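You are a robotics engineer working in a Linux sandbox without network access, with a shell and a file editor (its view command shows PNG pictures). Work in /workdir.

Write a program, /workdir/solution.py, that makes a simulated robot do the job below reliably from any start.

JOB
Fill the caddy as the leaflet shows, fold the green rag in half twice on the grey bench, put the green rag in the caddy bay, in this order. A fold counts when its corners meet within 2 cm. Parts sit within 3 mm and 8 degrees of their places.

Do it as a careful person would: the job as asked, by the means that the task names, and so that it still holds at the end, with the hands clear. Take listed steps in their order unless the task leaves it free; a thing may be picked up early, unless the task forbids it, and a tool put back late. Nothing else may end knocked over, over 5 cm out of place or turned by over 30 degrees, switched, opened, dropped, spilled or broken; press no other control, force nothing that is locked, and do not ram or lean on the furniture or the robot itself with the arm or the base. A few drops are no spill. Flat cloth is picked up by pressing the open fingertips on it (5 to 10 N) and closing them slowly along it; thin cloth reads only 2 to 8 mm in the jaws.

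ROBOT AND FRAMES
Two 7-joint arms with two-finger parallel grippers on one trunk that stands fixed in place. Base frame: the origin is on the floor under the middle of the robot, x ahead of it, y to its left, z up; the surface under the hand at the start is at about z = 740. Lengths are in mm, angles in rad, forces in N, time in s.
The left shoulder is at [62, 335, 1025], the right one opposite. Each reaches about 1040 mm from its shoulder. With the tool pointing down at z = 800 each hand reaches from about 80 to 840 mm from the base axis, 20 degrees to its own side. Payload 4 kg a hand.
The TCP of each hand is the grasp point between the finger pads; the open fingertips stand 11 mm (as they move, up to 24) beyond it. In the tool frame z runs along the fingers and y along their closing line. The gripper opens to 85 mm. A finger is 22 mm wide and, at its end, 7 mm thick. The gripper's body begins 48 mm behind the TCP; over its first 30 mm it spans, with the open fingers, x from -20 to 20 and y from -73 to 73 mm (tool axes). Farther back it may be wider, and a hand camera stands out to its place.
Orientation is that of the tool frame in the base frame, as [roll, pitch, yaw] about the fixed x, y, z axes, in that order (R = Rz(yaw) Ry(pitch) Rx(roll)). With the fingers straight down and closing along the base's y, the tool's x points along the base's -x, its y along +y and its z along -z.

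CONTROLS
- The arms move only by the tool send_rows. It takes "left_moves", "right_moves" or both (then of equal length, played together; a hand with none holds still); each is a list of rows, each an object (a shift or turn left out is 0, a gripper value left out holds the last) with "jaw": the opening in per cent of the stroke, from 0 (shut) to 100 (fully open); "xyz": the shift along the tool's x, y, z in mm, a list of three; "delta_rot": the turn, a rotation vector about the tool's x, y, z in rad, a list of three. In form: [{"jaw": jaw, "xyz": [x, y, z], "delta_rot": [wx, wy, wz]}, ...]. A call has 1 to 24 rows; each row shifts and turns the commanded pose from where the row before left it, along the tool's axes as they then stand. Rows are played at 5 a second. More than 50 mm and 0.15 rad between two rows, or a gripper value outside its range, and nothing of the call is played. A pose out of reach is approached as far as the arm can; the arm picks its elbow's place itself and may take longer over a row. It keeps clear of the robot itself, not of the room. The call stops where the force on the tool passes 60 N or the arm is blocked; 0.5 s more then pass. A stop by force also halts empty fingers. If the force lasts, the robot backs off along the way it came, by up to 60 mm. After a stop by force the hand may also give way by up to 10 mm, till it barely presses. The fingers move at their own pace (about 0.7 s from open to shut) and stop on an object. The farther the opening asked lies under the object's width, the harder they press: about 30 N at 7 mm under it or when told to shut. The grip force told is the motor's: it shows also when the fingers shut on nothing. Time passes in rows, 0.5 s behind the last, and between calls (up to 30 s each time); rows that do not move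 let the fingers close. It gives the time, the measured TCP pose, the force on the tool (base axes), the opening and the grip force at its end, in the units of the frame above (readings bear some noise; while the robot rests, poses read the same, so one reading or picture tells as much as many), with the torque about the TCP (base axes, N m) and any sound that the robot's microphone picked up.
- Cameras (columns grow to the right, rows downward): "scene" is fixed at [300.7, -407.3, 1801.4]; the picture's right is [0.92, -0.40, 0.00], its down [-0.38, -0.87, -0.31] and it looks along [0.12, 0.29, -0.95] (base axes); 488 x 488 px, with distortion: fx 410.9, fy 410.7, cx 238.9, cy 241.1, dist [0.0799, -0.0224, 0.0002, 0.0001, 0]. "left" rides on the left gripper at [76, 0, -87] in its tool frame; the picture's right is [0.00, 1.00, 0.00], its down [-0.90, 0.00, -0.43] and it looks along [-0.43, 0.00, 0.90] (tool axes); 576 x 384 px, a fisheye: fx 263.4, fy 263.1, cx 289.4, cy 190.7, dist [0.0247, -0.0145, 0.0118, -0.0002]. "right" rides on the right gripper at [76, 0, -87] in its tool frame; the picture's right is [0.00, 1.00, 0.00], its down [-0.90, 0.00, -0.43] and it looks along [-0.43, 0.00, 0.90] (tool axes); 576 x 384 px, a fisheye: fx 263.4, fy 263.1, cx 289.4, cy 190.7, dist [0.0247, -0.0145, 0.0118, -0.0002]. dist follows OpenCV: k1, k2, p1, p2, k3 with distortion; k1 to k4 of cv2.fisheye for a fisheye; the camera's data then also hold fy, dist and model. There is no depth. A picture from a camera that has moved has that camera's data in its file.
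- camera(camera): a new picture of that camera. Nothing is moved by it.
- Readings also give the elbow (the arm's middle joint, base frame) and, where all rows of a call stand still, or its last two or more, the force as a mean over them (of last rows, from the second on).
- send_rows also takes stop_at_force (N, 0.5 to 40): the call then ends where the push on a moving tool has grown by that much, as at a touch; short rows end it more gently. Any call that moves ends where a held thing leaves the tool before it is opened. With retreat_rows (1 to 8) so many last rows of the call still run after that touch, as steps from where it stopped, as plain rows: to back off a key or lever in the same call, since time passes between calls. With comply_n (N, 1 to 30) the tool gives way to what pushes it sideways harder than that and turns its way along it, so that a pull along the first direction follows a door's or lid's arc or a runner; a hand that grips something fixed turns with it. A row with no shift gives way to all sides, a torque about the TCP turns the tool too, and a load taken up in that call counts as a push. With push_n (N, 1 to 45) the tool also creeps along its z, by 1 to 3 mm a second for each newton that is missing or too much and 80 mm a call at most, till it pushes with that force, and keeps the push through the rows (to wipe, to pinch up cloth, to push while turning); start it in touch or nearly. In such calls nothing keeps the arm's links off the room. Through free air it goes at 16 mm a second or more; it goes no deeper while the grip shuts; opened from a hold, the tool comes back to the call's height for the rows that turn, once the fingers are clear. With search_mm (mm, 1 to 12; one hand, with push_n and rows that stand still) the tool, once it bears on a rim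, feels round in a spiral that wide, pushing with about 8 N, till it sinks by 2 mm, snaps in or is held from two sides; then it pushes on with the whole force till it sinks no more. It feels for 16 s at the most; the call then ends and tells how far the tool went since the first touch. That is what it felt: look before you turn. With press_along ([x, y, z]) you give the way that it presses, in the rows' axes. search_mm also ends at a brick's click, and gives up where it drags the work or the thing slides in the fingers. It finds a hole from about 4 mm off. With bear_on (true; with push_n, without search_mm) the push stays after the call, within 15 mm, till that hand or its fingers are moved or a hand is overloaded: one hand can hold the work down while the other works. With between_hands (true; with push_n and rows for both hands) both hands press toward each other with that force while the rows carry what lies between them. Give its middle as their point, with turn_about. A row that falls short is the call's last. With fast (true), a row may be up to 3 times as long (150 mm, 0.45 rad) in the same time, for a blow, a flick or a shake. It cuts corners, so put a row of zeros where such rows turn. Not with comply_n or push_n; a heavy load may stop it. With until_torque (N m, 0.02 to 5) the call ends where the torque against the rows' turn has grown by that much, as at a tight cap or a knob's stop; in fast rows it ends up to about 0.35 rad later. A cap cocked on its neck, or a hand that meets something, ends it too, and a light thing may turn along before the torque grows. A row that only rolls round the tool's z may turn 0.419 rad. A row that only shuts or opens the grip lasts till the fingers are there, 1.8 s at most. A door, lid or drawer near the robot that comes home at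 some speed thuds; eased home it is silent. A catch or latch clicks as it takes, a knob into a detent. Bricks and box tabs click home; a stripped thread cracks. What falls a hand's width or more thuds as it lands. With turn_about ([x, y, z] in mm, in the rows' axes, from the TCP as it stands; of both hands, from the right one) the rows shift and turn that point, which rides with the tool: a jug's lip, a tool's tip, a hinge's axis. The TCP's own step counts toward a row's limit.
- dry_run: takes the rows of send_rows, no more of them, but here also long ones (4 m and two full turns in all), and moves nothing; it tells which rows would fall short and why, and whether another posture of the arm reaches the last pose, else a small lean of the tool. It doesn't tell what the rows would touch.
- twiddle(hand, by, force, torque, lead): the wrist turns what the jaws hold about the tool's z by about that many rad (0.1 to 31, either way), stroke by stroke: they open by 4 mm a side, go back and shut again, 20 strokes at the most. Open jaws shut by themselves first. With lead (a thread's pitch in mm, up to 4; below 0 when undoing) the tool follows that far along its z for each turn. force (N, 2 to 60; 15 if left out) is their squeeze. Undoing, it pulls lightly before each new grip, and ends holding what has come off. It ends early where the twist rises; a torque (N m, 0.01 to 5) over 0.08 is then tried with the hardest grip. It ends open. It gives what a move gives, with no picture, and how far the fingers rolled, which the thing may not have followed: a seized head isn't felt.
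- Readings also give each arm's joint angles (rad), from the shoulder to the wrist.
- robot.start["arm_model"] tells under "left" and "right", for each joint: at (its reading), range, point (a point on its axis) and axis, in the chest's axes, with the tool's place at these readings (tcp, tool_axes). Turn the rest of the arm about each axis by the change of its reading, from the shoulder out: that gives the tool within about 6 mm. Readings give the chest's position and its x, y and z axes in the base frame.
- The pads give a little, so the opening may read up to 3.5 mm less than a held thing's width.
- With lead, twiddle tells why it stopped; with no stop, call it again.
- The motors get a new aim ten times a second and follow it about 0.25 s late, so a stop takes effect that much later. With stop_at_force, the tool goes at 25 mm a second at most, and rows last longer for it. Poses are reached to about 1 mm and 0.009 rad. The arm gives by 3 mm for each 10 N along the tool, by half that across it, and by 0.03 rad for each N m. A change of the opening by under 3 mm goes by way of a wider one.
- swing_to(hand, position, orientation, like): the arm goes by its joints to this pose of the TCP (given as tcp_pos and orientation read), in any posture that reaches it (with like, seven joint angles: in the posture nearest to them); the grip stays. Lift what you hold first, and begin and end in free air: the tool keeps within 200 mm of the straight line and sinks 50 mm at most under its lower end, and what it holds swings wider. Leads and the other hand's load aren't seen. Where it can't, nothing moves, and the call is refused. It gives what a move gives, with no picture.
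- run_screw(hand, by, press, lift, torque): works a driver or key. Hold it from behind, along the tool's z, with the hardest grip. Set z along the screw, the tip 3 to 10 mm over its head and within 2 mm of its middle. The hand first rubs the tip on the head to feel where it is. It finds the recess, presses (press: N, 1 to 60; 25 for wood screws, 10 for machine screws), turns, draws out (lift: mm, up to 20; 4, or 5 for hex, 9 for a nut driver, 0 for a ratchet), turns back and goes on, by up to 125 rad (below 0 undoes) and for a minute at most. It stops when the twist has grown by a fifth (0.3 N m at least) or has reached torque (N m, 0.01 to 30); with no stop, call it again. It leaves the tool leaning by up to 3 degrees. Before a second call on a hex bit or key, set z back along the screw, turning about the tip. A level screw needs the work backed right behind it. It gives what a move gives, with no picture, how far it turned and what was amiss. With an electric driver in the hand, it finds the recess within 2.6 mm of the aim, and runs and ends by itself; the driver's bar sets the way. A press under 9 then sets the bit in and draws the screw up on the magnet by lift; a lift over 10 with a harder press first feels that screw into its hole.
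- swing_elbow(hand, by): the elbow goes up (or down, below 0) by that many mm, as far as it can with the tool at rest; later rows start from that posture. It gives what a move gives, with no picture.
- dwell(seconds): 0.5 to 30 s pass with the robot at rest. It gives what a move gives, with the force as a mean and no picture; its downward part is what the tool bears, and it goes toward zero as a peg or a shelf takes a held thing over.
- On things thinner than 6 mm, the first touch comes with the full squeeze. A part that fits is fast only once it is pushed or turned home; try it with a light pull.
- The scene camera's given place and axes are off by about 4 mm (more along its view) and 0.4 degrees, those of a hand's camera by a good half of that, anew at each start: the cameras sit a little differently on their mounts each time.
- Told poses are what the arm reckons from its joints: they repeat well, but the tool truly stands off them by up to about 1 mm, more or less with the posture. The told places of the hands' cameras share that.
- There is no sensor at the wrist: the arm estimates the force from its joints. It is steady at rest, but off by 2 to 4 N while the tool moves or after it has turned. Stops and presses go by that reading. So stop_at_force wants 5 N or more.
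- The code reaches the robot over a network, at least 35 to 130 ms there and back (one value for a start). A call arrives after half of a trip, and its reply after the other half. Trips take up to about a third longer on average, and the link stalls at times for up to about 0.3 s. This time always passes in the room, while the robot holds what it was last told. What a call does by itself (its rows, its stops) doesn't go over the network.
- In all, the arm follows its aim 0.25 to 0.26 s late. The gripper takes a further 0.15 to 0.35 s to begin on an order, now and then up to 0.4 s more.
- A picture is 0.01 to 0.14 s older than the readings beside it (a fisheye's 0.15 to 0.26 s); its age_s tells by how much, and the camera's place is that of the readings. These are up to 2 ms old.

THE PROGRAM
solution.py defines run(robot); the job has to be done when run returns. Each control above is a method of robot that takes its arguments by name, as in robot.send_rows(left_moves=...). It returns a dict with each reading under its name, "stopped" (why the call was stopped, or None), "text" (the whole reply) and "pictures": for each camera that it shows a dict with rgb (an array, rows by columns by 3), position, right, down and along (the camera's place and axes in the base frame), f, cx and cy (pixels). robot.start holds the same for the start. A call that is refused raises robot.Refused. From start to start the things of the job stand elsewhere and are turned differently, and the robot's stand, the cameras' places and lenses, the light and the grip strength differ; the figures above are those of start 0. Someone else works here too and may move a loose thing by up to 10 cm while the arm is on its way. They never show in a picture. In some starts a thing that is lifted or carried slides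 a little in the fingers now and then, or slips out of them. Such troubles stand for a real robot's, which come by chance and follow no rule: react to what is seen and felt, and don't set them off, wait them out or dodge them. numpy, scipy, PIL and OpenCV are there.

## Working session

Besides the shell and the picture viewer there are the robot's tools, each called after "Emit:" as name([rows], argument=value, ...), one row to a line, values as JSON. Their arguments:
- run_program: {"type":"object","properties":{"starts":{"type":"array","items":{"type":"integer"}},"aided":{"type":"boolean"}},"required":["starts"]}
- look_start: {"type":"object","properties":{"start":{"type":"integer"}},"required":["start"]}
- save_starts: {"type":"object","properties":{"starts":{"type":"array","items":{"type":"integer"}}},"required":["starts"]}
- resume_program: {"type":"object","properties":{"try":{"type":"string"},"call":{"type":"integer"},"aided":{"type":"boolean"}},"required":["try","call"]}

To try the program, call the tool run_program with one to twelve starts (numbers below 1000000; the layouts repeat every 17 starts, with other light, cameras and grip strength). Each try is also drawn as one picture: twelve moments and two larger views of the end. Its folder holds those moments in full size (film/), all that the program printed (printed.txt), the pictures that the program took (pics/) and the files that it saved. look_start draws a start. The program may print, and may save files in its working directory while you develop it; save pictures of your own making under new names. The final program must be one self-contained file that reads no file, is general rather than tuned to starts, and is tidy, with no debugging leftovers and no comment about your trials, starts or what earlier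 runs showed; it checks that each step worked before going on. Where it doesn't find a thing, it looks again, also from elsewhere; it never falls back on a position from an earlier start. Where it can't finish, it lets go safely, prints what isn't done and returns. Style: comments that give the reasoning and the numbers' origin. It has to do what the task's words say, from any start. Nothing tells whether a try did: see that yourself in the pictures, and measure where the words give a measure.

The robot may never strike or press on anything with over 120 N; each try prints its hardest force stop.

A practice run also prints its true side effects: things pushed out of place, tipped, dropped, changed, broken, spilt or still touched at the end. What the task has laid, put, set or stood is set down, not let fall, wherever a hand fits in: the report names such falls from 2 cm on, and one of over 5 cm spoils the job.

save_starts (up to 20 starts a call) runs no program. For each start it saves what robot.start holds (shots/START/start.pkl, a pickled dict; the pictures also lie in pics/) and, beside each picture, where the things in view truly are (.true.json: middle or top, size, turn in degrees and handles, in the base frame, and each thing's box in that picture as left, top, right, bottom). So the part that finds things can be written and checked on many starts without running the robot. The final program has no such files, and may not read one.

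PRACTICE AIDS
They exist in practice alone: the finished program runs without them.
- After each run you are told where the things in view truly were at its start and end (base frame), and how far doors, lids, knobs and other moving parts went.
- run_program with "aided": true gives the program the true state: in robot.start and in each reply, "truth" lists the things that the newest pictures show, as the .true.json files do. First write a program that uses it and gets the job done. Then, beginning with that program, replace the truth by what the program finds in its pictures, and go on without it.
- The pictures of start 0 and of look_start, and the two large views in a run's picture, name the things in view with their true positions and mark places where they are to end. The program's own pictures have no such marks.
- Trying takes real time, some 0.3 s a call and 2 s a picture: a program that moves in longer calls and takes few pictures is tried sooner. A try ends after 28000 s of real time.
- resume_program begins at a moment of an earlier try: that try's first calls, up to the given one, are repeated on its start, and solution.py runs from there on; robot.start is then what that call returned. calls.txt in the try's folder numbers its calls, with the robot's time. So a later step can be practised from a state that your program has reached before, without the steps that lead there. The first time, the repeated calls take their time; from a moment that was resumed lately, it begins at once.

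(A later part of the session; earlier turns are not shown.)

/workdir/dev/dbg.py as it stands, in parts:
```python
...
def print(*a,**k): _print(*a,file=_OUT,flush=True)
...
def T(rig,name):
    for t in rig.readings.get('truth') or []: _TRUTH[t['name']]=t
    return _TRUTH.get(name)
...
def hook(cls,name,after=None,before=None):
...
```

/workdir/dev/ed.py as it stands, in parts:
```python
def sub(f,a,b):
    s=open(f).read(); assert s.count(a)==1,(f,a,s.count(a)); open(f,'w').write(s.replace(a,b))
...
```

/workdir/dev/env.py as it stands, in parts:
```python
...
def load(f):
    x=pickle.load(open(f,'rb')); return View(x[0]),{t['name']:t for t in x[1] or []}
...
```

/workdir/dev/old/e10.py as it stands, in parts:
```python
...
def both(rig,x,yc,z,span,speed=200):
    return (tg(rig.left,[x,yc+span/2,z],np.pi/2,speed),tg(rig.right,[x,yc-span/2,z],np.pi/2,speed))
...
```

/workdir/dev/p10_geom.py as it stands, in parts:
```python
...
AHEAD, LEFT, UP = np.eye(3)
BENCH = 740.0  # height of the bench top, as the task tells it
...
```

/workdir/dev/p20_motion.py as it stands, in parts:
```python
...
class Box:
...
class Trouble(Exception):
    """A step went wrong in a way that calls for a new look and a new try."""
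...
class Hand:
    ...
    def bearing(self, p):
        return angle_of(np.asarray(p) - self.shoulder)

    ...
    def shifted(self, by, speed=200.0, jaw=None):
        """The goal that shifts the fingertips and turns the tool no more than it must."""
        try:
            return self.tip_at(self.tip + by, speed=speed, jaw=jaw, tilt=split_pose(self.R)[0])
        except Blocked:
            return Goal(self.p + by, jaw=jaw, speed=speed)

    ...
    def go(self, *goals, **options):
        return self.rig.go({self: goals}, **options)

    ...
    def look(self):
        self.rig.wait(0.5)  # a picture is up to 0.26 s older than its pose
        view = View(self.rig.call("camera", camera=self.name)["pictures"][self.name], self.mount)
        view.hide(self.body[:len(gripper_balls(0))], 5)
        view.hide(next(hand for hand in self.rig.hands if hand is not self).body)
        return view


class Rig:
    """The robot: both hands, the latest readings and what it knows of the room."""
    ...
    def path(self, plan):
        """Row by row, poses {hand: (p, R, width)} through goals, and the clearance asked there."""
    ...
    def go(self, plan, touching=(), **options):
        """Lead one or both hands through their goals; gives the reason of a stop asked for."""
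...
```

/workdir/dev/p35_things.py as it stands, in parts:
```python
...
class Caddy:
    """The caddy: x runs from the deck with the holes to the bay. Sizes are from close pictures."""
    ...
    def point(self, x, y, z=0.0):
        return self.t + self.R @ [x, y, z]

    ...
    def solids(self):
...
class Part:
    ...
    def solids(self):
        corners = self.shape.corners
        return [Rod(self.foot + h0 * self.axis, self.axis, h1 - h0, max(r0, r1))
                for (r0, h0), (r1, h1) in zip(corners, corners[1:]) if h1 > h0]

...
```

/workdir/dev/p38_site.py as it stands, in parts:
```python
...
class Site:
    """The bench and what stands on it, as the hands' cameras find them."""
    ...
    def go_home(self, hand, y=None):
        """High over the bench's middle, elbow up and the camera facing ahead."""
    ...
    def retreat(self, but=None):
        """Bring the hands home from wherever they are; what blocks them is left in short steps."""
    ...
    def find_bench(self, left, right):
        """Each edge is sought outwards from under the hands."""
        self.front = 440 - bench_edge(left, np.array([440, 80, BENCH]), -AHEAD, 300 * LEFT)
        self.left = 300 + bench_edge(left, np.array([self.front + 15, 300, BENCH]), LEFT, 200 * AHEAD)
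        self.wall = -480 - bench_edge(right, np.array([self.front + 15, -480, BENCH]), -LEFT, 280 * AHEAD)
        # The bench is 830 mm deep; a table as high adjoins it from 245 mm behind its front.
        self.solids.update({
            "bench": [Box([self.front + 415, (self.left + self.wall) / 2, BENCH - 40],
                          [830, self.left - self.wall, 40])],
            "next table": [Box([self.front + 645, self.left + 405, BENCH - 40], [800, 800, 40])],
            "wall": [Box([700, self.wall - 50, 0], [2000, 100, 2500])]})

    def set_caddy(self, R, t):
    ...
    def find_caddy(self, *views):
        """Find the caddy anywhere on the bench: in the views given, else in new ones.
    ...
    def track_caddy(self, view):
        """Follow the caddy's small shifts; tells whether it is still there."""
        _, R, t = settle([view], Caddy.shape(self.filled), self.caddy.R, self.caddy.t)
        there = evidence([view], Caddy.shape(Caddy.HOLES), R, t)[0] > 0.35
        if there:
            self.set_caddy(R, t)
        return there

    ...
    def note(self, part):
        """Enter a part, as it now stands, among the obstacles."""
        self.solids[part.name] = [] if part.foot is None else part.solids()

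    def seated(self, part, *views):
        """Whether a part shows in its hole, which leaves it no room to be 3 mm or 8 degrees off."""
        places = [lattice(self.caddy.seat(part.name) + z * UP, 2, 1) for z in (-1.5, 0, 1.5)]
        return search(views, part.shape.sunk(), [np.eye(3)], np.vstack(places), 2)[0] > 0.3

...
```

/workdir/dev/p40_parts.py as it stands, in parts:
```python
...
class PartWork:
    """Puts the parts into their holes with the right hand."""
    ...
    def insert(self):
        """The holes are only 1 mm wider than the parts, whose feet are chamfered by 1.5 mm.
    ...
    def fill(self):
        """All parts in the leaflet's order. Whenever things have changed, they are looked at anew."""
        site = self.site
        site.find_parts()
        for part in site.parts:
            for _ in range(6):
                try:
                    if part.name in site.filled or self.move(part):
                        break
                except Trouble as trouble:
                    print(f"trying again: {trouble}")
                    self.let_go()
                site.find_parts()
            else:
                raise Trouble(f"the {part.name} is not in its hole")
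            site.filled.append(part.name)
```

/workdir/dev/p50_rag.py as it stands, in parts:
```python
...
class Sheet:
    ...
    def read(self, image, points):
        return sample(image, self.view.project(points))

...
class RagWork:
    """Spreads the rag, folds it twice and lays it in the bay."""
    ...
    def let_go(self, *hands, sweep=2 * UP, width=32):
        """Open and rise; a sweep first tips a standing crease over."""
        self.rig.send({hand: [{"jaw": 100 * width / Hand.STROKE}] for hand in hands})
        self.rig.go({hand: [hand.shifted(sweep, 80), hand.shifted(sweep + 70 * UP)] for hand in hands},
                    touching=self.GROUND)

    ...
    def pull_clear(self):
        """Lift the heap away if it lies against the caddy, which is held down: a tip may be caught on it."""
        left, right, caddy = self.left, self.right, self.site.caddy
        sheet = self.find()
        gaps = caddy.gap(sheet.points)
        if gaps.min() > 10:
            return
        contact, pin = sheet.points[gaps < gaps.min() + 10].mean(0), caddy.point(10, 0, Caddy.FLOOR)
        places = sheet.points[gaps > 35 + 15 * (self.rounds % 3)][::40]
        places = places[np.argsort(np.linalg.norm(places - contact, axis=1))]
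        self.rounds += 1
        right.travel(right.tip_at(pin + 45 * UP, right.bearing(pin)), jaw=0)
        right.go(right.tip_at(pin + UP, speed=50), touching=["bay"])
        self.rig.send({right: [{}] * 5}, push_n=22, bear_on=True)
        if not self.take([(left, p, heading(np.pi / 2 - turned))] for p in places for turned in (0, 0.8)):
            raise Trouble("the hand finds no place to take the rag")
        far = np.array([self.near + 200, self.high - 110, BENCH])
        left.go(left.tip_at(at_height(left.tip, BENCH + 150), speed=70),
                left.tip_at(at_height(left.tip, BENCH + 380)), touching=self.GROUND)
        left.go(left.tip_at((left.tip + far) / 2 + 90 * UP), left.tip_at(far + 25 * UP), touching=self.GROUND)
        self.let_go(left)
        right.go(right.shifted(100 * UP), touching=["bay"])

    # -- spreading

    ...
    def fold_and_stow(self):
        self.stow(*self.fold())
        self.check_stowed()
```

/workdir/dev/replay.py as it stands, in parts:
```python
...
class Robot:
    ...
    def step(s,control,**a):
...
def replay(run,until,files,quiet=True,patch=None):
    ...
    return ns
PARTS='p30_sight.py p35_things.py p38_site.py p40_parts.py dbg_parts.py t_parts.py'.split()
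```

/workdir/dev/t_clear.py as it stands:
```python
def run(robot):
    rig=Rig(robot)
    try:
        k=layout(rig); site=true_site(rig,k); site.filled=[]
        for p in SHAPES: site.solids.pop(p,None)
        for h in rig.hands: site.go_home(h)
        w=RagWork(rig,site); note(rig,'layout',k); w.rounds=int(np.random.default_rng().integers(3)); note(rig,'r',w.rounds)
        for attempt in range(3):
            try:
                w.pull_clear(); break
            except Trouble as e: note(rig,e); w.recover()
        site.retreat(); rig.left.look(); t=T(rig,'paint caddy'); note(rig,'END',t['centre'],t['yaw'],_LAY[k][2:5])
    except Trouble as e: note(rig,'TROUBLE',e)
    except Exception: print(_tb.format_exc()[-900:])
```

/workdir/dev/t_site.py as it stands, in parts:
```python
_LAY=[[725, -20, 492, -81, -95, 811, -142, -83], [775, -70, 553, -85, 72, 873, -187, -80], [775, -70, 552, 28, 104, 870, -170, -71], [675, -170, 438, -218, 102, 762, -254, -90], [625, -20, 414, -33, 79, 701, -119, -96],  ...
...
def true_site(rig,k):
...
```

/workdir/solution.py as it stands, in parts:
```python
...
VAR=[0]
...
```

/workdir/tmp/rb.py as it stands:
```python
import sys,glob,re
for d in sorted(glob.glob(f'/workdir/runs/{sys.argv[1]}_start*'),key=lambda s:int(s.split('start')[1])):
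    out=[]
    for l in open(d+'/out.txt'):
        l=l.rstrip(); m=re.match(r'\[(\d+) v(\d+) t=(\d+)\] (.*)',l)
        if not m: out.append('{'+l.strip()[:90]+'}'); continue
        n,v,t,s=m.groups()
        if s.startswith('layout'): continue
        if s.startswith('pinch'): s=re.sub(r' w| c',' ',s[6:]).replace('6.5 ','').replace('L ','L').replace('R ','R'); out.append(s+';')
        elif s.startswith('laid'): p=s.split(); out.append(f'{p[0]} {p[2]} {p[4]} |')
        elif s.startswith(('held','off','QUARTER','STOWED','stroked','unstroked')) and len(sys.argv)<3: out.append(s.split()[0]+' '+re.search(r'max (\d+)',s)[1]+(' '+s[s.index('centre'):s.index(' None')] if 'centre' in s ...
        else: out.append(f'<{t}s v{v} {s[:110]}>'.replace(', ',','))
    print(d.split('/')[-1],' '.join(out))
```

```bash
cd /workdir/dev; cat >> t_site.py <<'E'
def layout(rig):
    c=T(rig,'paint caddy')
    if c is None: rig.right.look(); c=T(rig,'paint caddy')
    return int(np.argmin([abs(l[2]-c['centre'][0])+abs(l[3]-c['centre'][1])+abs(l[4]-c['yaw']) for l in _LAY]))
E
./var.sh "[0]" p30_sight.py p35_things.py p38_site.py p50_rag.py dbg_rag.py t_site.py t_clear.py; ls ../runs | grep -E "start4$|start21$|start38$"; export OMP_NUM_THREADS=1; ls ../runs/055_start*/v001* | head -12
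```

```text
002_start4
005_start4
011_start4
025_start4
038_start21
040_start21
041_start21
042_start21
043_start21
057_start21
057_start38
057_start4
../runs/055_start0/v001_9l.pkl
../runs/055_start1/v001_9l.pkl
../runs/055_start10/v001_8l.pkl
../runs/055_start11/v001_10l.pkl
../runs/055_start12/v001_9l.pkl
../runs/055_start13/v001_9l.pkl
../runs/055_start14/v001_8l.pkl
../runs/055_start3/v001_10l.pkl
../runs/055_start5/v001_9l.pkl
../runs/055_start6/v001_9l.pkl
../runs/055_start7/v001_9l.pkl
../runs/055_start8/v001_9l.pkl
```

```bash
cd /workdir/dev; export OMP_NUM_THREADS=1; ls ../runs/025_start4 | head -20; ls ../runs/043_start21 | head -30; cat util.py | head -30
```

```text
calls.txt
film
film.png
log.jsonl
out.txt
pics
printed.txt
solution.py
v001_5l.pkl
v002_8l.pkl
v003_20r.pkl
v004_33l.pkl
v005_43r.pkl
v006_55l.pkl
v007_66r.pkl
v008_81l.pkl
v009_88l.pkl
v010_98r.pkl
calls.txt
film
film.png
log.jsonl
out.txt
pics
printed.txt
solution.py
start.pkl
v001_7l.pkl
v002_9r.pkl
v003_12r.pkl
v004_15r.pkl
v005_18r.pkl
v006_21r.pkl
v007_24r.pkl
v008_28r.pkl
v009_33l.pkl
v010_37l.pkl
v011_41r.pkl
v012_44r.pkl
v013_47r.pkl
v014_50r.pkl
v015_53r.pkl
v016_64r.pkl
v017_73r.pkl
v018_76r.pkl
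v019_86r.pkl
v020_95r.pkl
v021_98r.pkl
import sys,json,pickle,glob,os
sys.path.insert(0,'/workdir/dev')
from p10_geom import *
from PIL import Image
def loadpic(path):
    path=path.replace('.png','').replace('.json','')
    d=json.load(open(path+'.json')); d['rgb']=np.array(Image.open(path+'.png').convert('RGB')); return d
def start(s): return pickle.load(open(f'/workdir/shots/{s}/start.pkl','rb'))
def truth(s):
    th={}
    for c in ['scene','left','right']:
        for t in json.load(open(f'/workdir/shots/{s}/pics/000_{c}.true.json'))['things']: th[t['name']]=t
    return th
def save(a,name='a'): Image.fromarray(np.clip(a,0,255).astype(np.uint8)).save(f'/workdir/tmp/{name}.png')
def grid(ims,cols):
    H=max(a.shape[0] for a in ims);W=max(a.shape[1] for a in ims)
    M=np.zeros(((len(ims)+cols-1)//cols*H,cols*W,3),np.uint8)
    for i,a in enumerate(ims):
        if a.ndim==2: a=np.dstack([a]*3)
        M[i//cols*H:i//cols*H+a.shape[0],i%cols*W:i%cols*W+a.shape[1]]=np.clip(a,0,255)
    return M
def label(a,t,pos=(3,12),col=(255,255,0)):
    cv2.putText(a,str(t),pos,0,0.45,(0,0,0),3);cv2.putText(a,str(t),pos,0,0.45,col,1); return a
def plane(v,o,ex,ey,xs,ys):
    X,Y=np.meshgrid(xs,ys); P=np.asarray(o)+X[...,None]*np.asarray(ex)+Y[...,None]*np.asarray(ey)
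    return sample(v.rgb,v.project(P))
```

```bash
cd /workdir/dev; export OMP_NUM_THREADS=1; time python3 fake.py 4 025_start4/v001 2>&1 | tail -20
```

```text
[5 v0 t=13] layout 4
[5 v0 t=13] r 2
[17 v1 t=34] pinch 6.5 L w2.6 c0@45
[22 v1 t=43] CLEAR 3
[26 v2 t=52] END [414.0, -33.0, 757.0] 79.0 [414, -33, 79]

real	0m1.822s
user	0m1.524s
sys	0m0.271s
```

Emit:
run_program(starts=[4,21,38,2], aided=true)

```text
start 4: the program ran to its end; ended at 67 s after 26 calls; force stops 0; side effects: none; picture: runs/058_start4/film.png
truly, at the start (base frame, mm): paint caddy middle [414.0, -33.0, 757.0], turned 79.0 degrees; orange dropper bottle middle [464.0, -411.0, 779.0], turned 81.0 degrees; brown dropper bottle middle [418.0, -601.0, 779.0], turned -125.0 degrees; grey dropper bottle middle [543.0, -604.0, 779.0], turned 169.0 degrees; yellow pigment jar middle [254.0, -303.0, 758.0], turned 90.0 degrees; white rinsing cup middle [488.0, -343.0, 768.0], turned -117.0 degrees; red stippling brush middle [358.0, -353.0, 818.0], turned -87.0 degrees; green rag middle [429.0, 209.0, 768.0], its own corners [[410.0, 240.0, 741.0], [353.0, 148.0, 742.0], [389.0, 221.0, 813.0], [519.0, 241.0, 742.0]], 20% lying open; grey bench top [625.0, -20.0, 740.0], turned -90.0 degrees; caddy bay top [426.0, 28.0, 746.0], turned 79.0 degrees; bottle board middle [363.0, -353.0, 753.0], turned -87.0 degrees; paint caddy leaflet middle [701.0, -119.0, 873.0], turned -96.0 degrees
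truly, at the end (base frame, mm): paint caddy middle [420.0, -30.0, 757.0], turned 77.0 degrees; orange dropper bottle middle [464.0, -411.0, 779.0], turned 81.0 degrees; brown dropper bottle middle [418.0, -601.0, 779.0], turned -125.0 degrees; grey dropper bottle middle [543.0, -604.0, 779.0], turned 169.0 degrees; yellow pigment jar middle [254.0, -303.0, 758.0], turned 90.0 degrees; white rinsing cup middle [488.0, -343.0, 768.0], turned -117.0 degrees; red stippling brush middle [358.0, -353.0, 818.0], turned -87.0 degrees; green rag middle [518.0, 458.0, 756.0], its own corners [[501.0, 553.0, 755.0], [405.0, 410.0, 754.0], [534.0, 521.0, 799.0], [527.0, 413.0, 742.0]], 26% lying open; grey bench top [625.0, -20.0, 740.0], turned -90.0 degrees; caddy bay top [433.0, 31.0, 746.0], turned 77.0 degrees; bottle board middle [363.0, -353.0, 753.0], turned -87.0 degrees; paint caddy leaflet middle [701.0, -119.0, 873.0], turned -96.0 degrees

start 21: the program ran to its end; ended at 71 s after 26 calls; force stops 0; side effects: none; picture: runs/058_start21/film.png
truly, at the start (base frame, mm): paint caddy middle [414.0, -33.0, 757.0], turned 79.0 degrees; orange dropper bottle middle [464.0, -411.0, 779.0], turned 81.0 degrees; brown dropper bottle middle [418.0, -601.0, 779.0], turned -125.0 degrees; grey dropper bottle middle [543.0, -604.0, 779.0], turned 169.0 degrees; yellow pigment jar middle [254.0, -303.0, 758.0], turned 90.0 degrees; white rinsing cup middle [488.0, -343.0, 768.0], turned -117.0 degrees; red stippling brush middle [358.0, -353.0, 818.0], turned -87.0 degrees; green rag middle [429.0, 209.0, 768.0], its own corners [[410.0, 240.0, 741.0], [353.0, 148.0, 742.0], [389.0, 221.0, 813.0], [519.0, 241.0, 742.0]], 20% lying open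; grey bench top [625.0, -20.0, 740.0], turned -90.0 degrees; caddy bay top [426.0, 28.0, 746.0], turned 79.0 degrees; paint caddy leaflet middle [701.0, -119.0, 873.0], turned -96.0 degrees; bottle board middle [363.0, -353.0, 753.0], turned -87.0 degrees
truly, at the end (base frame, mm): paint caddy middle [414.0, -33.0, 757.0], turned 79.0 degrees; orange dropper bottle middle [464.0, -411.0, 779.0], turned 81.0 degrees; brown dropper bottle middle [418.0, -601.0, 779.0], turned -125.0 degrees; grey dropper bottle middle [543.0, -604.0, 779.0], turned 169.0 degrees; yellow pigment jar middle [254.0, -303.0, 758.0], turned 90.0 degrees; white rinsing cup middle [488.0, -343.0, 768.0], turned -117.0 degrees; red stippling brush middle [358.0, -353.0, 818.0], turned -87.0 degrees; green rag middle [538.0, 482.0, 758.0], its own corners [[526.0, 522.0, 746.0], [447.0, 417.0, 755.0], [518.0, 493.0, 796.0], [521.0, 485.0, 742.0]], 20% lying open; grey bench top [625.0, -20.0, 740.0], turned -90.0 degrees; caddy bay top [426.0, 28.0, 746.0], turned 79.0 degrees; bottle board middle [363.0, -353.0, 753.0], turned -87.0 degrees; paint caddy leaflet middle [701.0, -119.0, 873.0], turned -96.0 degrees

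start 38: the program ran to its end; ended at 72 s after 27 calls; force stops 0; side effects: none; picture: runs/058_start38/film.png
truly, at the start (base frame, mm): paint caddy middle [414.0, -33.0, 757.0], turned 79.0 degrees; orange dropper bottle middle [464.0, -411.0, 779.0], turned 81.0 degrees; brown dropper bottle middle [418.0, -601.0, 779.0], turned -125.0 degrees; grey dropper bottle middle [543.0, -604.0, 779.0], turned 169.0 degrees; yellow pigment jar middle [254.0, -303.0, 758.0], turned 90.0 degrees; white rinsing cup middle [488.0, -343.0, 768.0], turned -117.0 degrees; red stippling brush middle [358.0, -353.0, 818.0], turned -87.0 degrees; green rag middle [429.0, 209.0, 768.0], its own corners [[410.0, 240.0, 741.0], [353.0, 148.0, 742.0], [389.0, 221.0, 813.0], [519.0, 241.0, 742.0]], 20% lying open; grey bench top [625.0, -20.0, 740.0], turned -90.0 degrees; caddy bay top [426.0, 28.0, 746.0], turned 79.0 degrees; bottle board middle [363.0, -353.0, 753.0], turned -87.0 degrees; paint caddy leaflet middle [701.0, -119.0, 873.0], turned -96.0 degrees
truly, at the end (base frame, mm): paint caddy middle [419.0, -31.0, 757.0], turned 78.0 degrees; orange dropper bottle middle [464.0, -411.0, 779.0], turned 81.0 degrees; brown dropper bottle middle [418.0, -601.0, 779.0], turned -125.0 degrees; grey dropper bottle middle [543.0, -604.0, 779.0], turned 169.0 degrees; yellow pigment jar middle [254.0, -303.0, 758.0], turned 90.0 degrees; white rinsing cup middle [488.0, -343.0, 768.0], turned -117.0 degrees; red stippling brush middle [358.0, -353.0, 818.0], turned -87.0 degrees; green rag middle [521.0, 501.0, 757.0], its own corners [[428.0, 544.0, 741.0], [475.0, 410.0, 741.0], [521.0, 505.0, 809.0], [531.0, 496.0, 741.0]], 22% lying open;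 grey bench top [625.0, -20.0, 740.0], turned -90.0 degrees; caddy bay top [432.0, 30.0, 746.0], turned 78.0 degrees; bottle board middle [363.0, -353.0, 753.0], turned -87.0 degrees; paint caddy leaflet middle [701.0, -119.0, 873.0], turned -96.0 degrees

start 2: the program ran to its end; ended at 64 s after 26 calls; force stops 0; side effects: none; picture: runs/058_start2/film.png
truly, at the start (base frame, mm): paint caddy middle [552.0, 28.0, 757.0], turned 104.0 degrees; orange dropper bottle middle [401.0, -385.0, 779.0], turned -125.0 degrees; brown dropper bottle middle [572.0, -271.0, 779.0], turned 65.0 degrees; grey dropper bottle middle [393.0, -495.0, 779.0], turned -32.0 degrees; yellow pigment jar middle [694.0, -500.0, 761.0], turned -152.0 degrees; white rinsing cup middle [500.0, -225.0, 768.0], turned 129.0 degrees; red stippling brush middle [510.0, -435.0, 818.0], turned -90.0 degrees; green rag middle [517.0, 232.0, 771.0], its own corners [[542.0, 261.0, 741.0], [409.0, 226.0, 756.0], [480.0, 291.0, 765.0], [637.0, 252.0, 741.0]], 21% lying open; grey bench top [775.0, -70.0, 740.0], turned -90.0 degrees; caddy bay top [538.0, 88.0, 746.0], turned 104.0 degrees; bottle board middle [515.0, -435.0, 753.0], turned -90.0 degrees; paint caddy leaflet middle [870.0, -170.0, 873.0], turned -71.0 degrees
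truly, at the end (base frame, mm): paint caddy middle [552.0, 28.0, 757.0], turned 104.0 degrees; orange dropper bottle middle [401.0, -385.0, 779.0], turned -125.0 degrees; brown dropper bottle middle [572.0, -271.0, 779.0], turned 65.0 degrees; grey dropper bottle middle [393.0, -495.0, 779.0], turned -32.0 degrees; yellow pigment jar middle [694.0, -500.0, 761.0], turned -152.0 degrees; white rinsing cup middle [500.0, -225.0, 768.0], turned 129.0 degrees; red stippling brush middle [510.0, -435.0, 818.0], turned -90.0 degrees; green rag middle [575.0, 398.0, 761.0], its own corners [[616.0, 448.0, 741.0], [558.0, 300.0, 742.0], [520.0, 467.0, 741.0], [593.0, 467.0, 741.0]], 21% lying open; grey bench top [775.0, -70.0, 740.0], turned -90.0 degrees; caddy bay top [538.0, 88.0, 746.0], turned 104.0 degrees; bottle board middle [515.0, -435.0, 753.0], turned -90.0 degrees
```

```bash
cd /workdir/dev; cat ed.py; python3 - <<'E'
import pickle,numpy as np
L=pickle.load(open('/workdir/tmp/lay.pkl','rb'))
names=set()
for k in range(17):
    d=L[k]; names|=set(d)
    F=d['grey bench']['centre'][0]-415 if 'grey bench' in d else None
    print(k,F,{n[:8]:int(t['centre'][0]-F) for n,t in d.items() if 'centre' in t and n not in('grey bench','caddy bay')})
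print(names)
E
```

```text
def sub(f,a,b):
    s=open(f).read(); assert s.count(a)==1,(f,a,s.count(a)); open(f,'w').write(s.replace(a,b))
def between(f,a,b,new):
    s=open(f).read(); i=s.index(a); j=s.index(b,i) if b else len(s); open(f,'w').write(s[:i]+new+s[j:])Traceback (most recent call last):
  File "<stdin>", line 6, in <module>
KeyError: 'centre'
```

View /workdir/runs/058_start4/film.png

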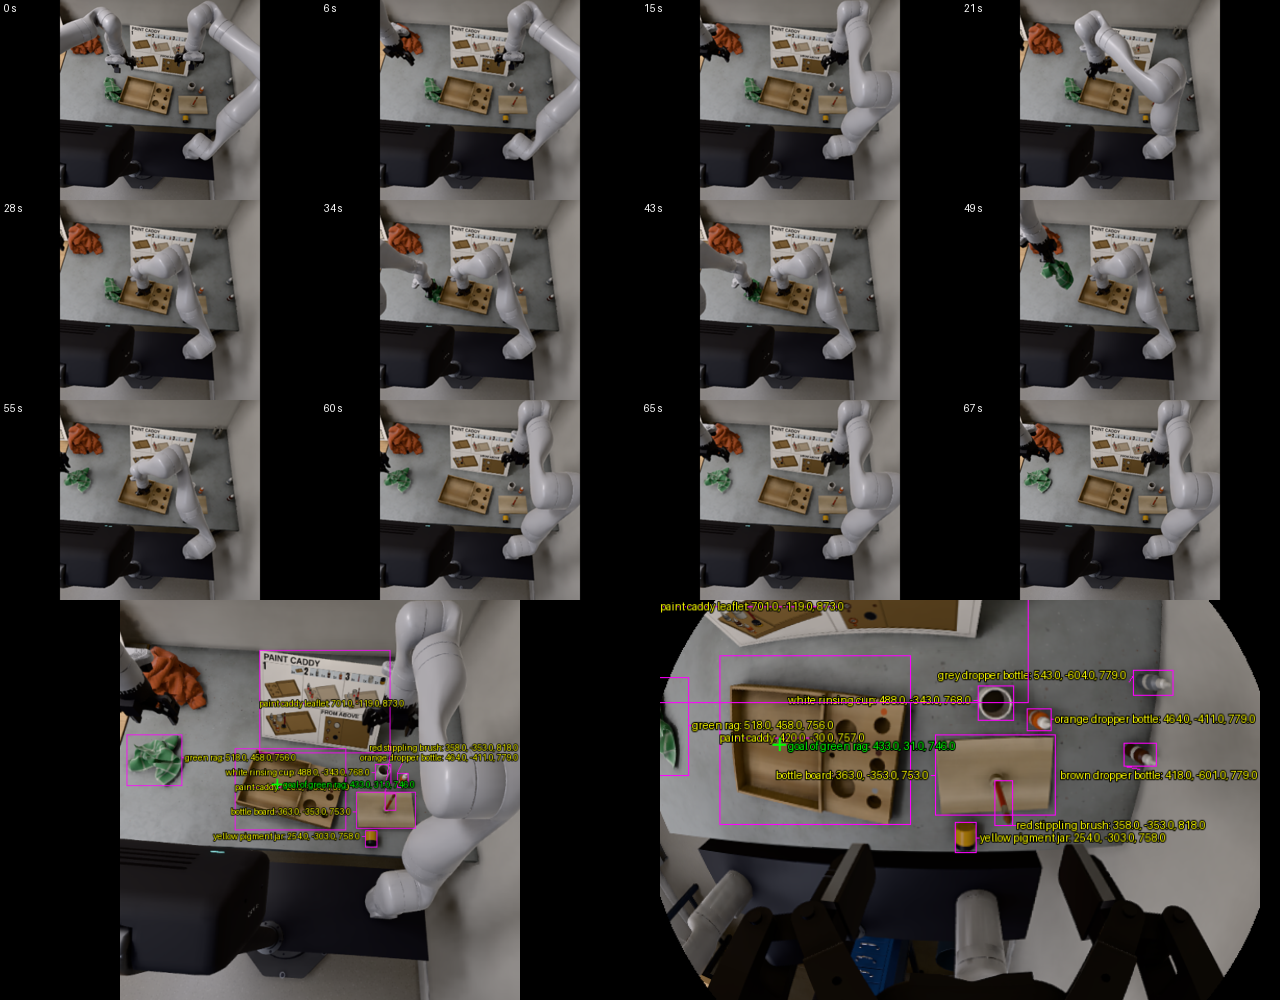

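```bash
cd /workdir/dev; python3 - <<'E'
import pickle,numpy as np
L=pickle.load(open('/workdir/tmp/lay.pkl','rb'))
exec(open('t_site.py').read().split('\n')[0])
for k in range(17):
    d=L[k]; F=_LAY[k][0]-415
    print(k,F,max((int(t['centre'][0]-F),n) for n,t in d.items() if 'centre' in t and any(w in n for w in('bottle','cup','jar','brush'))))
from ed import *
sub('p38_site.py','''            "wall": [Box([700, self.wall - 50, 0], [2000, 100, 2500])]})
''','''            "wall": [Box([700, self.wall - 50, 0], [2000, 100, 2500])],
            # Other people's things lie at the back and on that table; the hands keep off both.
            "clutter": [Box([self.front + 665, (self.left + self.wall) / 2, BENCH], [330, self.left - self.wall, 100]),
                        Box([self.front + 670, self.left + 470, BENCH], [700, 600, 40])]})
''')
sub('p40_parts.py','''            site.filled.append(part.name)
''','''            site.filled.append(part.name)

    def review(self):
        """See that all parts still sit in their holes; one that the rag has swept out is put back."""
        site, doubtful = self.site, [part for part in self.site.parts if part.name in self.site.filled]
        site.retreat()
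        for side in (0, 1.2, -1.2):  # the parts hide one another
            deck = site.caddy.point(-100, 0, Caddy.DECK)
            view = self.hand.view(deck, 300, self.hand.bearing(deck) + side * np.array([1, 0.6, 0]))
            if not site.track_caddy(view):
                raise Trouble("the caddy is not where it was")
            doubtful = [part for part in doubtful if not site.seated(part, view)]
            if not doubtful:
                break
        site.filled = [name for name in site.filled if name not in [part.name for part in doubtful]]
        if len(site.filled) < len(site.parts):
            self.fill()
''')
sub('p50_rag.py','''        right.go(right.shifted(100 * UP), touching=["bay"])
''','''        right.go(right.shifted(100 * UP), touching=["bay"])
        self.site.retreat()
''')
open('p60_run.py','w').write('''

# ------------------------------------------------------------------ the job

def persist(site, step, let_go, tries):
    """Do a step. After a trouble the hands are freed, the caddy is sought and the step is begun anew."""
    for tries_left in reversed(range(tries)):
        try:
            return step()
        except Trouble as trouble:
            with contextlib.suppress(Trouble):
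                let_go()
                site.retreat()
            if not tries_left or site.rig.readings["clock"] > PATIENCE:
                raise
            print(f"trying again: {trouble}")
            if site.caddy:
                with contextlib.suppress(Trouble):
                    site.find_caddy()


def run(robot):
    rig = Rig(robot)
    site = Site(rig)
    parts, rag = PartWork(rig, site), RagWork(rig, site)
    steps = (("find the bench and the caddy", site.survey, site.retreat, 4),
             ("clear the rag off the caddy", rag.pull_clear, rag.recover, 4),
             ("fill the caddy", parts.fill, parts.let_go, 2),
             ("fold the rag twice and put it in the bay", rag.fold_and_stow, rag.recover, 20),
             ("check the filled caddy", parts.review, parts.let_go, 3))
    for i, (_, *step) in enumerate(steps):
        try:
            persist(site, *step)
        except Trouble as trouble:
            print(f"not done, as {trouble}: " + "; ".join(name for name, *_ in steps[i:]))
            return
    site.retreat()
    print("done")
''')
open('t_full.py','w').write('''
PATIENCE=VAR[0]
_run=run
hook(PartWork,'fill',lambda s,r: note(s.rig,'FILLED'))
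hook(PartWork,'review',lambda s,r: note(s.rig,'REVIEWED'))
hook(RagWork,'recover',before=lambda s: note(s.rig,'RECOVER',getattr(s,'measures',None)))
hook(PartWork,'let_go',before=lambda s: note(s.rig,'LETGO'))
def run(robot):
    try: _run(robot)
    except Exception: print(_tb.format_exc()[-1200:])
''')
E
./var.sh "[1400]" p30_sight.py p35_things.py p38_site.py p40_parts.py p50_rag.py p60_run.py dbg_rag.py dbg_parts.py t_full.py; cat replay.py | head -40
```

```text
0 310 (288, 'yellow pigment jar')
1 360 (312, 'yellow pigment jar')
2 360 (334, 'yellow pigment jar')
3 260 (345, 'orange dropper bottle')
4 210 (333, 'grey dropper bottle')
5 360 (268, 'grey dropper bottle')
6 360 (277, 'white rinsing cup')
7 310 (202, 'bottle board')
8 360 (292, 'grey dropper bottle')
9 310 (352, 'orange dropper bottle')
10 260 (278, 'brown dropper bottle')
11 360 (321, 'orange dropper bottle')
12 310 (344, 'white rinsing cup')
13 210 (312, 'white rinsing cup')
14 360 (298, 'grey dropper bottle')
15 360 (309, 'yellow pigment jar')
16 360 (307, 'brown dropper bottle')
"""replay a run's log against the current code: ns=replay('041_start21',call) stops before that call"""
import sys,os,json,glob,pickle,re,numpy as np
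sys.path.insert(0,'/workdir/dev'); import util
class Stop(BaseException): pass
class Robot:
    class Refused(Exception): pass
    def __init__(s,run,until):
        s.d='/workdir/runs/'+run; s.log=[json.loads(l) for l in open(s.d+'/log.jsonl')]; s.i=0; s.until=until
        if os.path.exists(s.d+'/start.pkl'): s.start=pickle.load(open(s.d+'/start.pkl','rb'))
        else: s.start=util.start(0); s.start.update({k:v for k,v in s.log[0].items() if k.startswith('chest')})
    def step(s,control,**a):
        if control in('dwell','camera'):
            while s.i<len(s.log) and s.log[s.i]['control']!=control: s.i+=1
        elif s.i<len(s.log) and s.log[s.i]['control'] in('dwell','camera') and s.i: s.i-=1
        elif control=='send_rows' and 'stop_at_force' in a:
            j=s.i
            while j<len(s.log) and s.log[j]['control']=='send_rows' and 'stop_at_force' not in s.log[j]['args']: j+=1
            if j<len(s.log) and s.log[j]['control']=='send_rows': s.i=j
        elif control=='send_rows' and 'stop_at_force' in s.log[s.i]['args']: s.i-=1
        if s.i>=len(s.log) or s.log[s.i]['n']>=s.until: s.args=(control,a); raise Stop
        r=dict(s.log[s.i]); s.i+=1; r['pictures']={}; r['text']=''; r.setdefault('stopped',None); s.ns['_N'][0]=r['n']-0
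        if control=='camera':
            f=glob.glob(f"{s.d}/v*_{r['n']}{a['camera'][0]}.pkl")[0]; r['pictures'][a['camera']]=pickle.load(open(f,'rb'))[0]; s.ns['_K'][0]=int(os.path.basename(f)[1:4])
        return r
    def __getattr__(s,k): return lambda **a: s.step(k,**a)
HOOK='''
import traceback as _tb
np.set_printoptions(precision=1,suppress=True,linewidth=200)
_N=[0]; _K=[0]; _TRUTH={}; VAR=[0]; OBJ={}
'''
def replay(run,until,files,quiet=True,patch=None):
    ns={}
    src=lambda f: open('/workdir/dev/'+f).read()
    for f in ('p10_geom.py','p20_motion.py'): exec(compile(src(f),'/workdir/dev/'+f,'exec'),ns)
    d=src('dbg.py'); exec(HOOK+d[d.index('def T(rig'):],ns)
    if quiet: ns['print']=lambda *a,**k: None
    for f in files: exec(compile(src(f),'/workdir/dev/'+f,'exec'),ns)
    for c in('Rig','Site','PartWork','RagWork'):
        if c in ns: ns['hook'](ns[c],'__init__',before=lambda s,*a,c=c,**k: ns['OBJ'].__setitem__(c,s))
    ns['hook'](ns['Rig'],'call',lambda s,r,*a,**k: ns['T'](s,''))
```

```bash
cd /workdir/dev; export OMP_NUM_THREADS=1; sed -n 40,60p replay.py; ls ../runs | grep 043; cat > /tmp/rp.py <<'E'
import sys; sys.path.insert(0,'/workdir/dev')
from replay import *
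ns=replay(sys.argv[1],9999,['p30_sight.py','p35_things.py','p38_site.py','p40_parts.py','dbg_parts.py','t_parts.py'],quiet=False)
E
time python3 /tmp/rp.py 043_start21 2>&1 | tail -40
```

```text
    ns['hook'](ns['Rig'],'call',lambda s,r,*a,**k: ns['T'](s,''))
    r=Robot(run,until); r.ns=ns; ns['ROBOT']=r
    if patch: patch(ns)
    try: ns['run'](r)
    except Stop: pass
    return ns
PARTS='p30_sight.py p35_things.py p38_site.py p40_parts.py dbg_parts.py t_parts.py'.split()
043_start17
043_start21
043_start25
043_start27
043_start30
[50 v14 t=92] found gre 0.55 [0,1,0] 0/0 bro 0.79 [0,1,0] 0/0 ora 0.74 [0,1,0] 0/0 bru 0.79 [1,0,0] 0/0 cup 0.69 [0,1,0] 0/0 jar 0.74 [1,0,-1] 87/90
[50 v14 t=92] plan grey bottle lean 0.30 d11 side 1.0 None
[53 v15 t=108]  check 0.49 [0,0,0] 0/0
[64 v16 t=124]  held True err [0,1,0] 0/0 cad [0.9,0.4] 0.2
[65 v16 t=126]  creep False [-0.4,-0.1,5.8] [-1,-1,0]
[69 v16 t=133]  creep True [0.2,-0.2,-18.2] [-1,0,0]
[73 v17 t=138] plan brown bottle lean 0.30 d11 side 1.0 None
[76 v18 t=144]  check 0.70 [0,1,0] 0/0
[86 v19 t=158]  held True err [1,0,0] 0/0 cad [0.3,0.2] 0.3
[87 v19 t=160]  creep False [0.2,-0.3,5.7] [0,0,-1]
[91 v19 t=167]  creep True [-0.0,0.4,-18.0] [0,0,1]
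[95 v20 t=171] plan orange bottle lean -0.00 d11 side -2.6 None
[98 v21 t=178]  check 0.71 [0,1,0] 0/0
[110 v22 t=201]  held True err [0,0,0] 0/0 cad [0.7,0.4] 0.3
[111 v22 t=203]  creep False [0.3,-0.1,6.3] [-1,-1,0]
[115 v22 t=210]  creep True [-0.7,0.4,-17.9] [0,1,1]
[119 v23 t=215] plan brush lean -0.00 d11 side -2.6 None
[124 v24 t=228]  check 0.72 [0,0,1] 0/0
[136 v25 t=247]  held True err [0,0,1] 0/0 cad [0.1,0.8] 0.3
[137 v25 t=249]  creep False [-0.2,0.2,5.9] [1,-1,0]
[139 v25 t=255]  creep True [-0.4,-0.8,-17.8] [0,0,-1]
[143 v26 t=259] plan cup lean -0.00 d11 side -2.1 None
[146 v27 t=265]  check 0.84 [0,0,0] 0/0
[158 v28 t=285]  held True err [1,0,0] 0/0 cad [0.5,0.8] 0.2
[159 v28 t=287]  creep False [0.7,-0.0,6.0] [-2,2,0]
[163 v28 t=294]  creep True [-0.1,0.2,-17.8] [2,0,1]
[167 v29 t=299] plan jar lean 1.82 d7 side 0.3 ('[558,-382,758]', '[0.0,1.0,0.0]')
[170 v30 t=304]  check 0.55 [0,0,-1] 85/90
[180 v30 t=323]  creep True [110.5,-264.0,-5.4] [1,0,0]
[194 v34 t=342] found jar 0.75 [0,0,0] 87/90
[194 v34 t=342] plan jar lean -0.75 d3 side 1.3 ('[558,-433,740]', '[0.0,0.0,1.0]')
[198 v35 t=357]  check 0.54 [1,2,1] 88/90
[209 v35 t=379]  creep True [111.1,-315.8,-22.1] [0,0,1]
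[224 v39 t=401] found jar 0.64 [0,0,0] 0/0
[224 v39 t=401] plan jar lean -0.00 d7 side -0.3 None
[227 v40 t=407]  check 0.81 [0,1,0] 0/0
[236 v41 t=422]  held True err [0,0,0] 0/1 cad [0.3,0.8] 0.3
[237 v41 t=424]  creep False [0.3,0.2,5.0] [-2,0,-1]
[241 v41 t=431]  creep True [1.0,0.3,-17.9] [-1,-2,2]
[249 v43 t=443] DONE
real	0m42.574s
user	0m39.167s
sys	0m1.900s
```

```bash
cd /workdir; python3 tmp/rb.py 055 full 2>&1 | grep -A40 "start7" | head -60
```

```text
055_start7 <21s v1 OPEN> L10.8 2@39; <42s v1 drawn E218> L2.4 3@48; <72s v2 drawn B186> L3.2 1@24; <112s v3 drawn B189> L2.4 3@29; <153s v4 drawn E275> <167s v6 OPEN> L3.2 0@14; <195s v6 drawn E294> L1.9 3@34; <227s v7 drawn B209> L2.7 1@72; <259s v8 drawn B155> L1.9 3@39; <300s v9 drawn E276> <313s v11 OPEN> L2.4 1@106; <337s v11 drawn E272> L2.4 0@46; <372s v12 drawn B363> R2.4 2@32; laid 353 0.47 | R2.4 3@18; {!178 ['right hand out of reach, : row 2 (row 2: joint 4, 6 at its end ; short by 52.0 mm a} laid 230s 0.8 | L2.4 3@27 R2.4 2@24; {!196 ['right hand out of reach, : row 2 (row 2: joint 4, 6 at its end ; short by 34.0 mm a} laid 259s 0.8 | <496s v15 TIME>
055_start8 <21s v1 OPEN> L6.3 1@17; <44s v1 drawn B189> L3.1 3@38; <83s v2 drawn E262> L2.8 1@44; <116s v3 drawn E233> L4.9 3@34; <157s v4 drawn E311> <170s v6 OPEN> L5.6 2@16; <197s v6 drawn B248> L2.1 3@30; <234s v7 drawn E287> L3.8 1@53; <267s v8 drawn E170> L2.1 3@63; <300s v9 drawn B201> <313s v11 OPEN> L6.3 3@27; <336s v11 drawn B202> L2.1 1@34; <374s v12 drawn E245> L2.8 2@32; <411s v13 drawn B219> L2.1 1@31; <448s v14 drawn E295> <463s v16 OPEN> L2.4 2@39; <483s v16 drawn E291> L2.1 0@47; <522s v17 drawn E299> L3.1 1@95; <556s v18 drawn E224> L2.4 2@40; <597s v19 drawn E333> R2.1 1@68; laid 310 0.57 | R2.4 1@44; laid 211 0.53 | <658s v21 TIME>
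055_start10 <19s v1 OPEN> L7.6 2@34; <42s v1 drawn E141> {trying again: the rag is not in view} <64s v3 OPEN> L1.5 1@36; 8 L5.1 1@32; <104s v3 drawn E247> L2.9 2@39; <144s v4 drawn E307> R5.5 0@36; laid 337s 0.5 | R2.5 1@19; laid 229s 0.77 | L3.2 1@22 R2.5 0@28; laid 266 0.84 | L2.5 1@57 R2.5 0@61; <284s v8 FOLD1 1.6 [127,123,-52,-53]> laid 247 0.47 | <297s v8 F1 [8,4]> <307s v9 HALF top-bottom [[-5,6],[1,4]] z [1,-8,-4,3] [289. 145.] [145,147,146]> <317s v9 OVER jut 36 3.2> <326s v10 held 2.9 fixed-moved [0,-9,-19] max 16 x [2,0,1,-2] y [-7,9,0,-2] z [1,23,19,3]> <328s v10 off fixed-moved [0,-8,-4] max 16 x [2,-1,1,-2] y [-7,9,-2,-1] z [1,7,6,4]> {trying again: the folded rag measures 145 by 124 mm} <346s v12 OPEN> L3.2 1@96; <371s v12 drawn B85> L2.5 2@80; <416s v13 drawn E258> L2.5 2@5; <460s v14 drawn E263> L2.5 0@41; <493s v15 drawn E276> <505s v16 TIME>
055_start11 <24s v1 OPEN> L4.1 1@16; <50s v1 drawn B153> {trying again: the right hand finds no way to [ 439.  217. 1045.]} <68s v2 OPEN> L3.6 1@18; <96s v2 drawn B126> L3.6 3@53; <128s v3 drawn E209> L4.1 2@15; <165s v4 drawn E276> L2.0 0@30; <202s v5 drawn E221> <216s v7 OPEN> L3.2 0@102; <244s v7 drawn E255> L2.0 1@13; <272s v8 drawn E274> L2.4 0@37; <301s v9 drawn E254> L2.8 2@41; <331s v10 drawn B183> <345s v12 OPEN> L3.2 0@54; <370s v12 drawn E202> L0.8 3@41; {!166 STOP stopped in row 2 (left hand): the held thing left the tool; the commanded pose i} 8 L0.0 3@49; 9.5 L2.4 3@42; <439s v13 drawn E327> R0.0 0@82; 8 R2.0 0@88; laid 302 0.42 | R4.1 2@25; laid 212 0.34 | <528s v15 TIME>
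055_start12 <21s v1 OPEN> L4.0 2@20; <48s v1 drawn E138> {trying again: the rag is not in view} <71s v3 OPEN> L2.8 3@26; <100s v3 drawn B172> L4.5 2@31; <142s v4 drawn B217> L2.0 0@12; <180s v5 drawn E225> L6.8 2@27; <224s v6 drawn E237> <239s v8 OPEN> L2.8 0@52; <265s v8 drawn E271> L2.8 1@35; <294s v9 drawn E261> L2.8 0@41; <323s v10 drawn E240> L3.2 2@39; <358s v11 drawn B251> <371s v13 OPEN> L2.5 0@40; <404s v13 drawn E341> R2.5 2@39; laid 335 0.44 | R2.0 3@6; laid 202 0.72 | L2.5 3@30 R2.5 2@23; {!199 ['right hand out of reach, : row 1 (row 1: joint 4 at its end ; short by 20.0 mm and } laid 259s 0.8 | <526s v16 TIME>
055_start13 <20s v1 OPEN> L7.1 2@24; <46s v1 drawn E107> {trying again: the rag is not in view} <68s v3 OPEN> L2.1 0@44; <105s v3 drawn E279> R2.3 2@59; {!48 ['right hand out of reach, : row 2 (row 2: joint 4, 6 at its end ; short by 54.0 mm an} laid 255s 0.43 | R2.3 3@13; {!65 ['right hand out of reach, : row 2 (row 2: joint 4, 6 at its end ; short by 74.0 mm an} laid 232s 0.7 | L2.3 3@26 R2.3 2@24; {!83 ['right hand out of reach, : row 2 (row 2: joint 4, 6 at its end ; short by 48.0 mm an} laid 265s 0.84 | L2.3 3@59 R2.3 2@63; <243s v7 FOLD1 1.6 [127,123,-54,-55]> <252s v7 via -32 -52> laid 247 0.47 | <255s v7 F1 [8,2]> <266s v8 HALF top-bottom [[-4,7],[0,2]] z [0,3,1,-3] [295. 144.] [140,149,147]> <275s v8 OVER jut 26 3.2> <284s v9 held 2.3 fixed-moved [-4,2,-18] max 13 x [3,-4,0,0] y [-6,5,-2,4] z [17,4,1,25]> <287s v9 off fixed-moved [0,3,-3] max 13 x [2,-2,2,-2] y [-7,5,-2,4] z [5,2,1,4]> {trying again: the folded rag measures 148 by 130 mm} <305s v11 OPEN> L2.8 3@37; <326s v11 drawn E132> {trying again: the right hand finds no way to [ 342.  234. 1049.]} <343s v12 OPEN> L3.7 1@80; <371s v12 drawn B145> L2.3 0@30; <408s v13 drawn E318> L5.5 2@34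; <449s v14 drawn E353> {trying again: the right hand finds no way to [ 345.  235. 1049.]} <473s v15 OPEN> L6.0 2@53; <498s v15 drawn E340> R2.3 0@67; {!211 ['right hand out of reach, : row 2 (row 2: joint 6 at its end ; short by 34.0 mm and } laid 292s 0.44 | R2.3 1@38; {!228 ['right hand out of reach, : row 2 (row 2: joint 4 at its end ; short by 73.0 mm and } laid 187s 0.37 | <568s v17 TIME>
055_start14 <20s v1 OPEN> L4.0 2@31; <46s v1 drawn E157> {trying again: the rag is not in view} <69s v3 OPEN> L5.6 3@39; <99s v3 drawn E275> L2.0 1@36; <137s v4 drawn B331> R2.8 3@94; {!63 ['right hand out of reach, : row 2 (row 2: joint 4, 6 at its end ; short by 24.0 mm an} laid 280s 0.56 | R2.8 0@31; laid 214 0.83 | L2.4 1@46 R2.4 0@58; <228s v7 FOLD1 1.6 [127,121,-45,-54]> laid 252 0.47 | <241s v7 F1 [4,6]> <251s v8 HALF top-bottom [[-3,2],[-6,0]] z [2,-9,-2,15] [302. 149.] [150,150,150]> <260s v8 OVER jut 21 2.4> <269s v9 held 2.4 fixed-moved [4,15,-18] max 17 x [4,0,-4,0] y [7,-7,-8,8] z [2,28,20,10]> <272s v9 off fixed-moved [4,18,-4] max 20 x [5,0,-4,-2] y [9,-8,-9,9] z [1,8,4,3]> {trying again: the folded rag measures 143 by 123 mm} <289s v11 OPEN> L3.6 3@32; <320s v11 drawn B300> L2.0 3@33; <358s v12 drawn E333> R2.0 0@57; laid 335 0.43 | R2.8 0@35; {!173 ['right hand out of reach, : row 2 (row 2: joint 4, 6 at its end ; short by 55.0 mm a} laid 201s 0.34 | <442s v15 OPEN> L2.0 1@36; <462s v15 drawn E202> L2.8 2@30; <498s v16 drawn B210> L3.6 1@34; <537s v17 drawn E297> L2.4 3@37; <578s v18 drawn E337> R2.0 2@44; {!246 ['right hand out of reach, : row 2 (row 2: joint 4, 6 at its end ; short by 10.0 mm a} laid 319s 0.51 | R2.4 0@16; laid 220 0.75 | <648s v20 TIME>
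```

```bash
cd /workdir/dev; export OMP_NUM_THREADS=1; cat > t_rag.py <<'E'
def run(robot):
    rig=Rig(robot)
    try:
        k=layout(rig); site=true_site(rig,k)
        site.solids["clutter"]=[Box([site.front + 665, (site.left + site.wall) / 2, BENCH], [330, site.left - site.wall, 100]),Box([site.front + 670, site.left + 470, BENCH], [700, 600, 40])]
        for h in rig.hands: site.go_home(h)
        w=RagWork(rig,site); note(rig,'layout',k)
        w.fold_and_stow()
    except Trouble as e: note(rig,'TROUBLE',e)
    except Exception: print(_tb.format_exc()[-900:])
E
./var.sh "[0]" p30_sight.py p35_things.py p38_site.py p50_rag.py dbg_rag.py t_site.py t_rag.py; ls ../runs/055_start10 | grep v0; python3 fake.py 10 055_start10/v003 055_start10/v004 055_start10/v005 055_start10/v006 055_start10/v007 055_start10/v008 055_start10/v009 055_start10/v010 055_start10/v011
```

```text
v001_8l.pkl
v002_18r.pkl
v003_27l.pkl
v004_44r.pkl
v005_59r.pkl
v006_76r.pkl
v007_94l.pkl
v008_110l.pkl
v009_125l.pkl
v010_131l.pkl
v011_137l.pkl
v012_145l.pkl
v013_155r.pkl
v014_170r.pkl
v015_185r.pkl
v016_198r.pkl
[4 v0 t=13] layout 10
[8 v1 t=17] OPEN
[14 v1 t=28] pinch 6.5 L w2.6 c2@62
[16 v1 t=39] drawn E139
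[28 v2 t=58] pinch 6.5 L w2.6 c2@41
[31 v2 t=70] drawn E246
[39 v3 t=81] pinch 6.5 R w2.6 c0@58
[44 v3 t=94] laid span 314 open 0.43 2.6 2.6
[54 v4 t=107] pinch 6.5 R w2.6 c1@35
[59 v4 t=122] laid span 218 open 0.56 2.6 2.6
[70 v5 t=141] pinch 6.5 L w2.6 c1@44 R w2.6 c0@46
[75 v5 t=154] laid span 264 open 0.82 2.6 2.6
[86 v6 t=173] pinch 6.5 L w2.6 c1@79 R w2.6 c0@81
[86 v6 t=173] FOLD1 1.6 [149, 145, -75, -75]
[90 v6 t=185] laid span 247 open 0.88 2.6 2.6
[92 v6 t=187] F1 [224, 220]
[96 v7 t=195] HALF top-bottom [[-5, 6], [1, 4]] z [1, -8, -4, 3] [289. 145.]
[99 v7 t=204] OVER jut 28 2.6
[103 v8 t=211] held 2.6 fixed-moved [-3, -152, -134] max 156 x [1, 2, 1, -4] y [-79, 77, 75, -74] z [1, 133, 139, 3]
[105 v8 t=214] off fixed-moved [-3, -152, -134] max 156 x [1, 2, 1, -4] y [-79, 77, 75, -74] z [1, 133, 139, 3]
[108 v9 t=217] TROUBLE the second fold's corners do not meet
```

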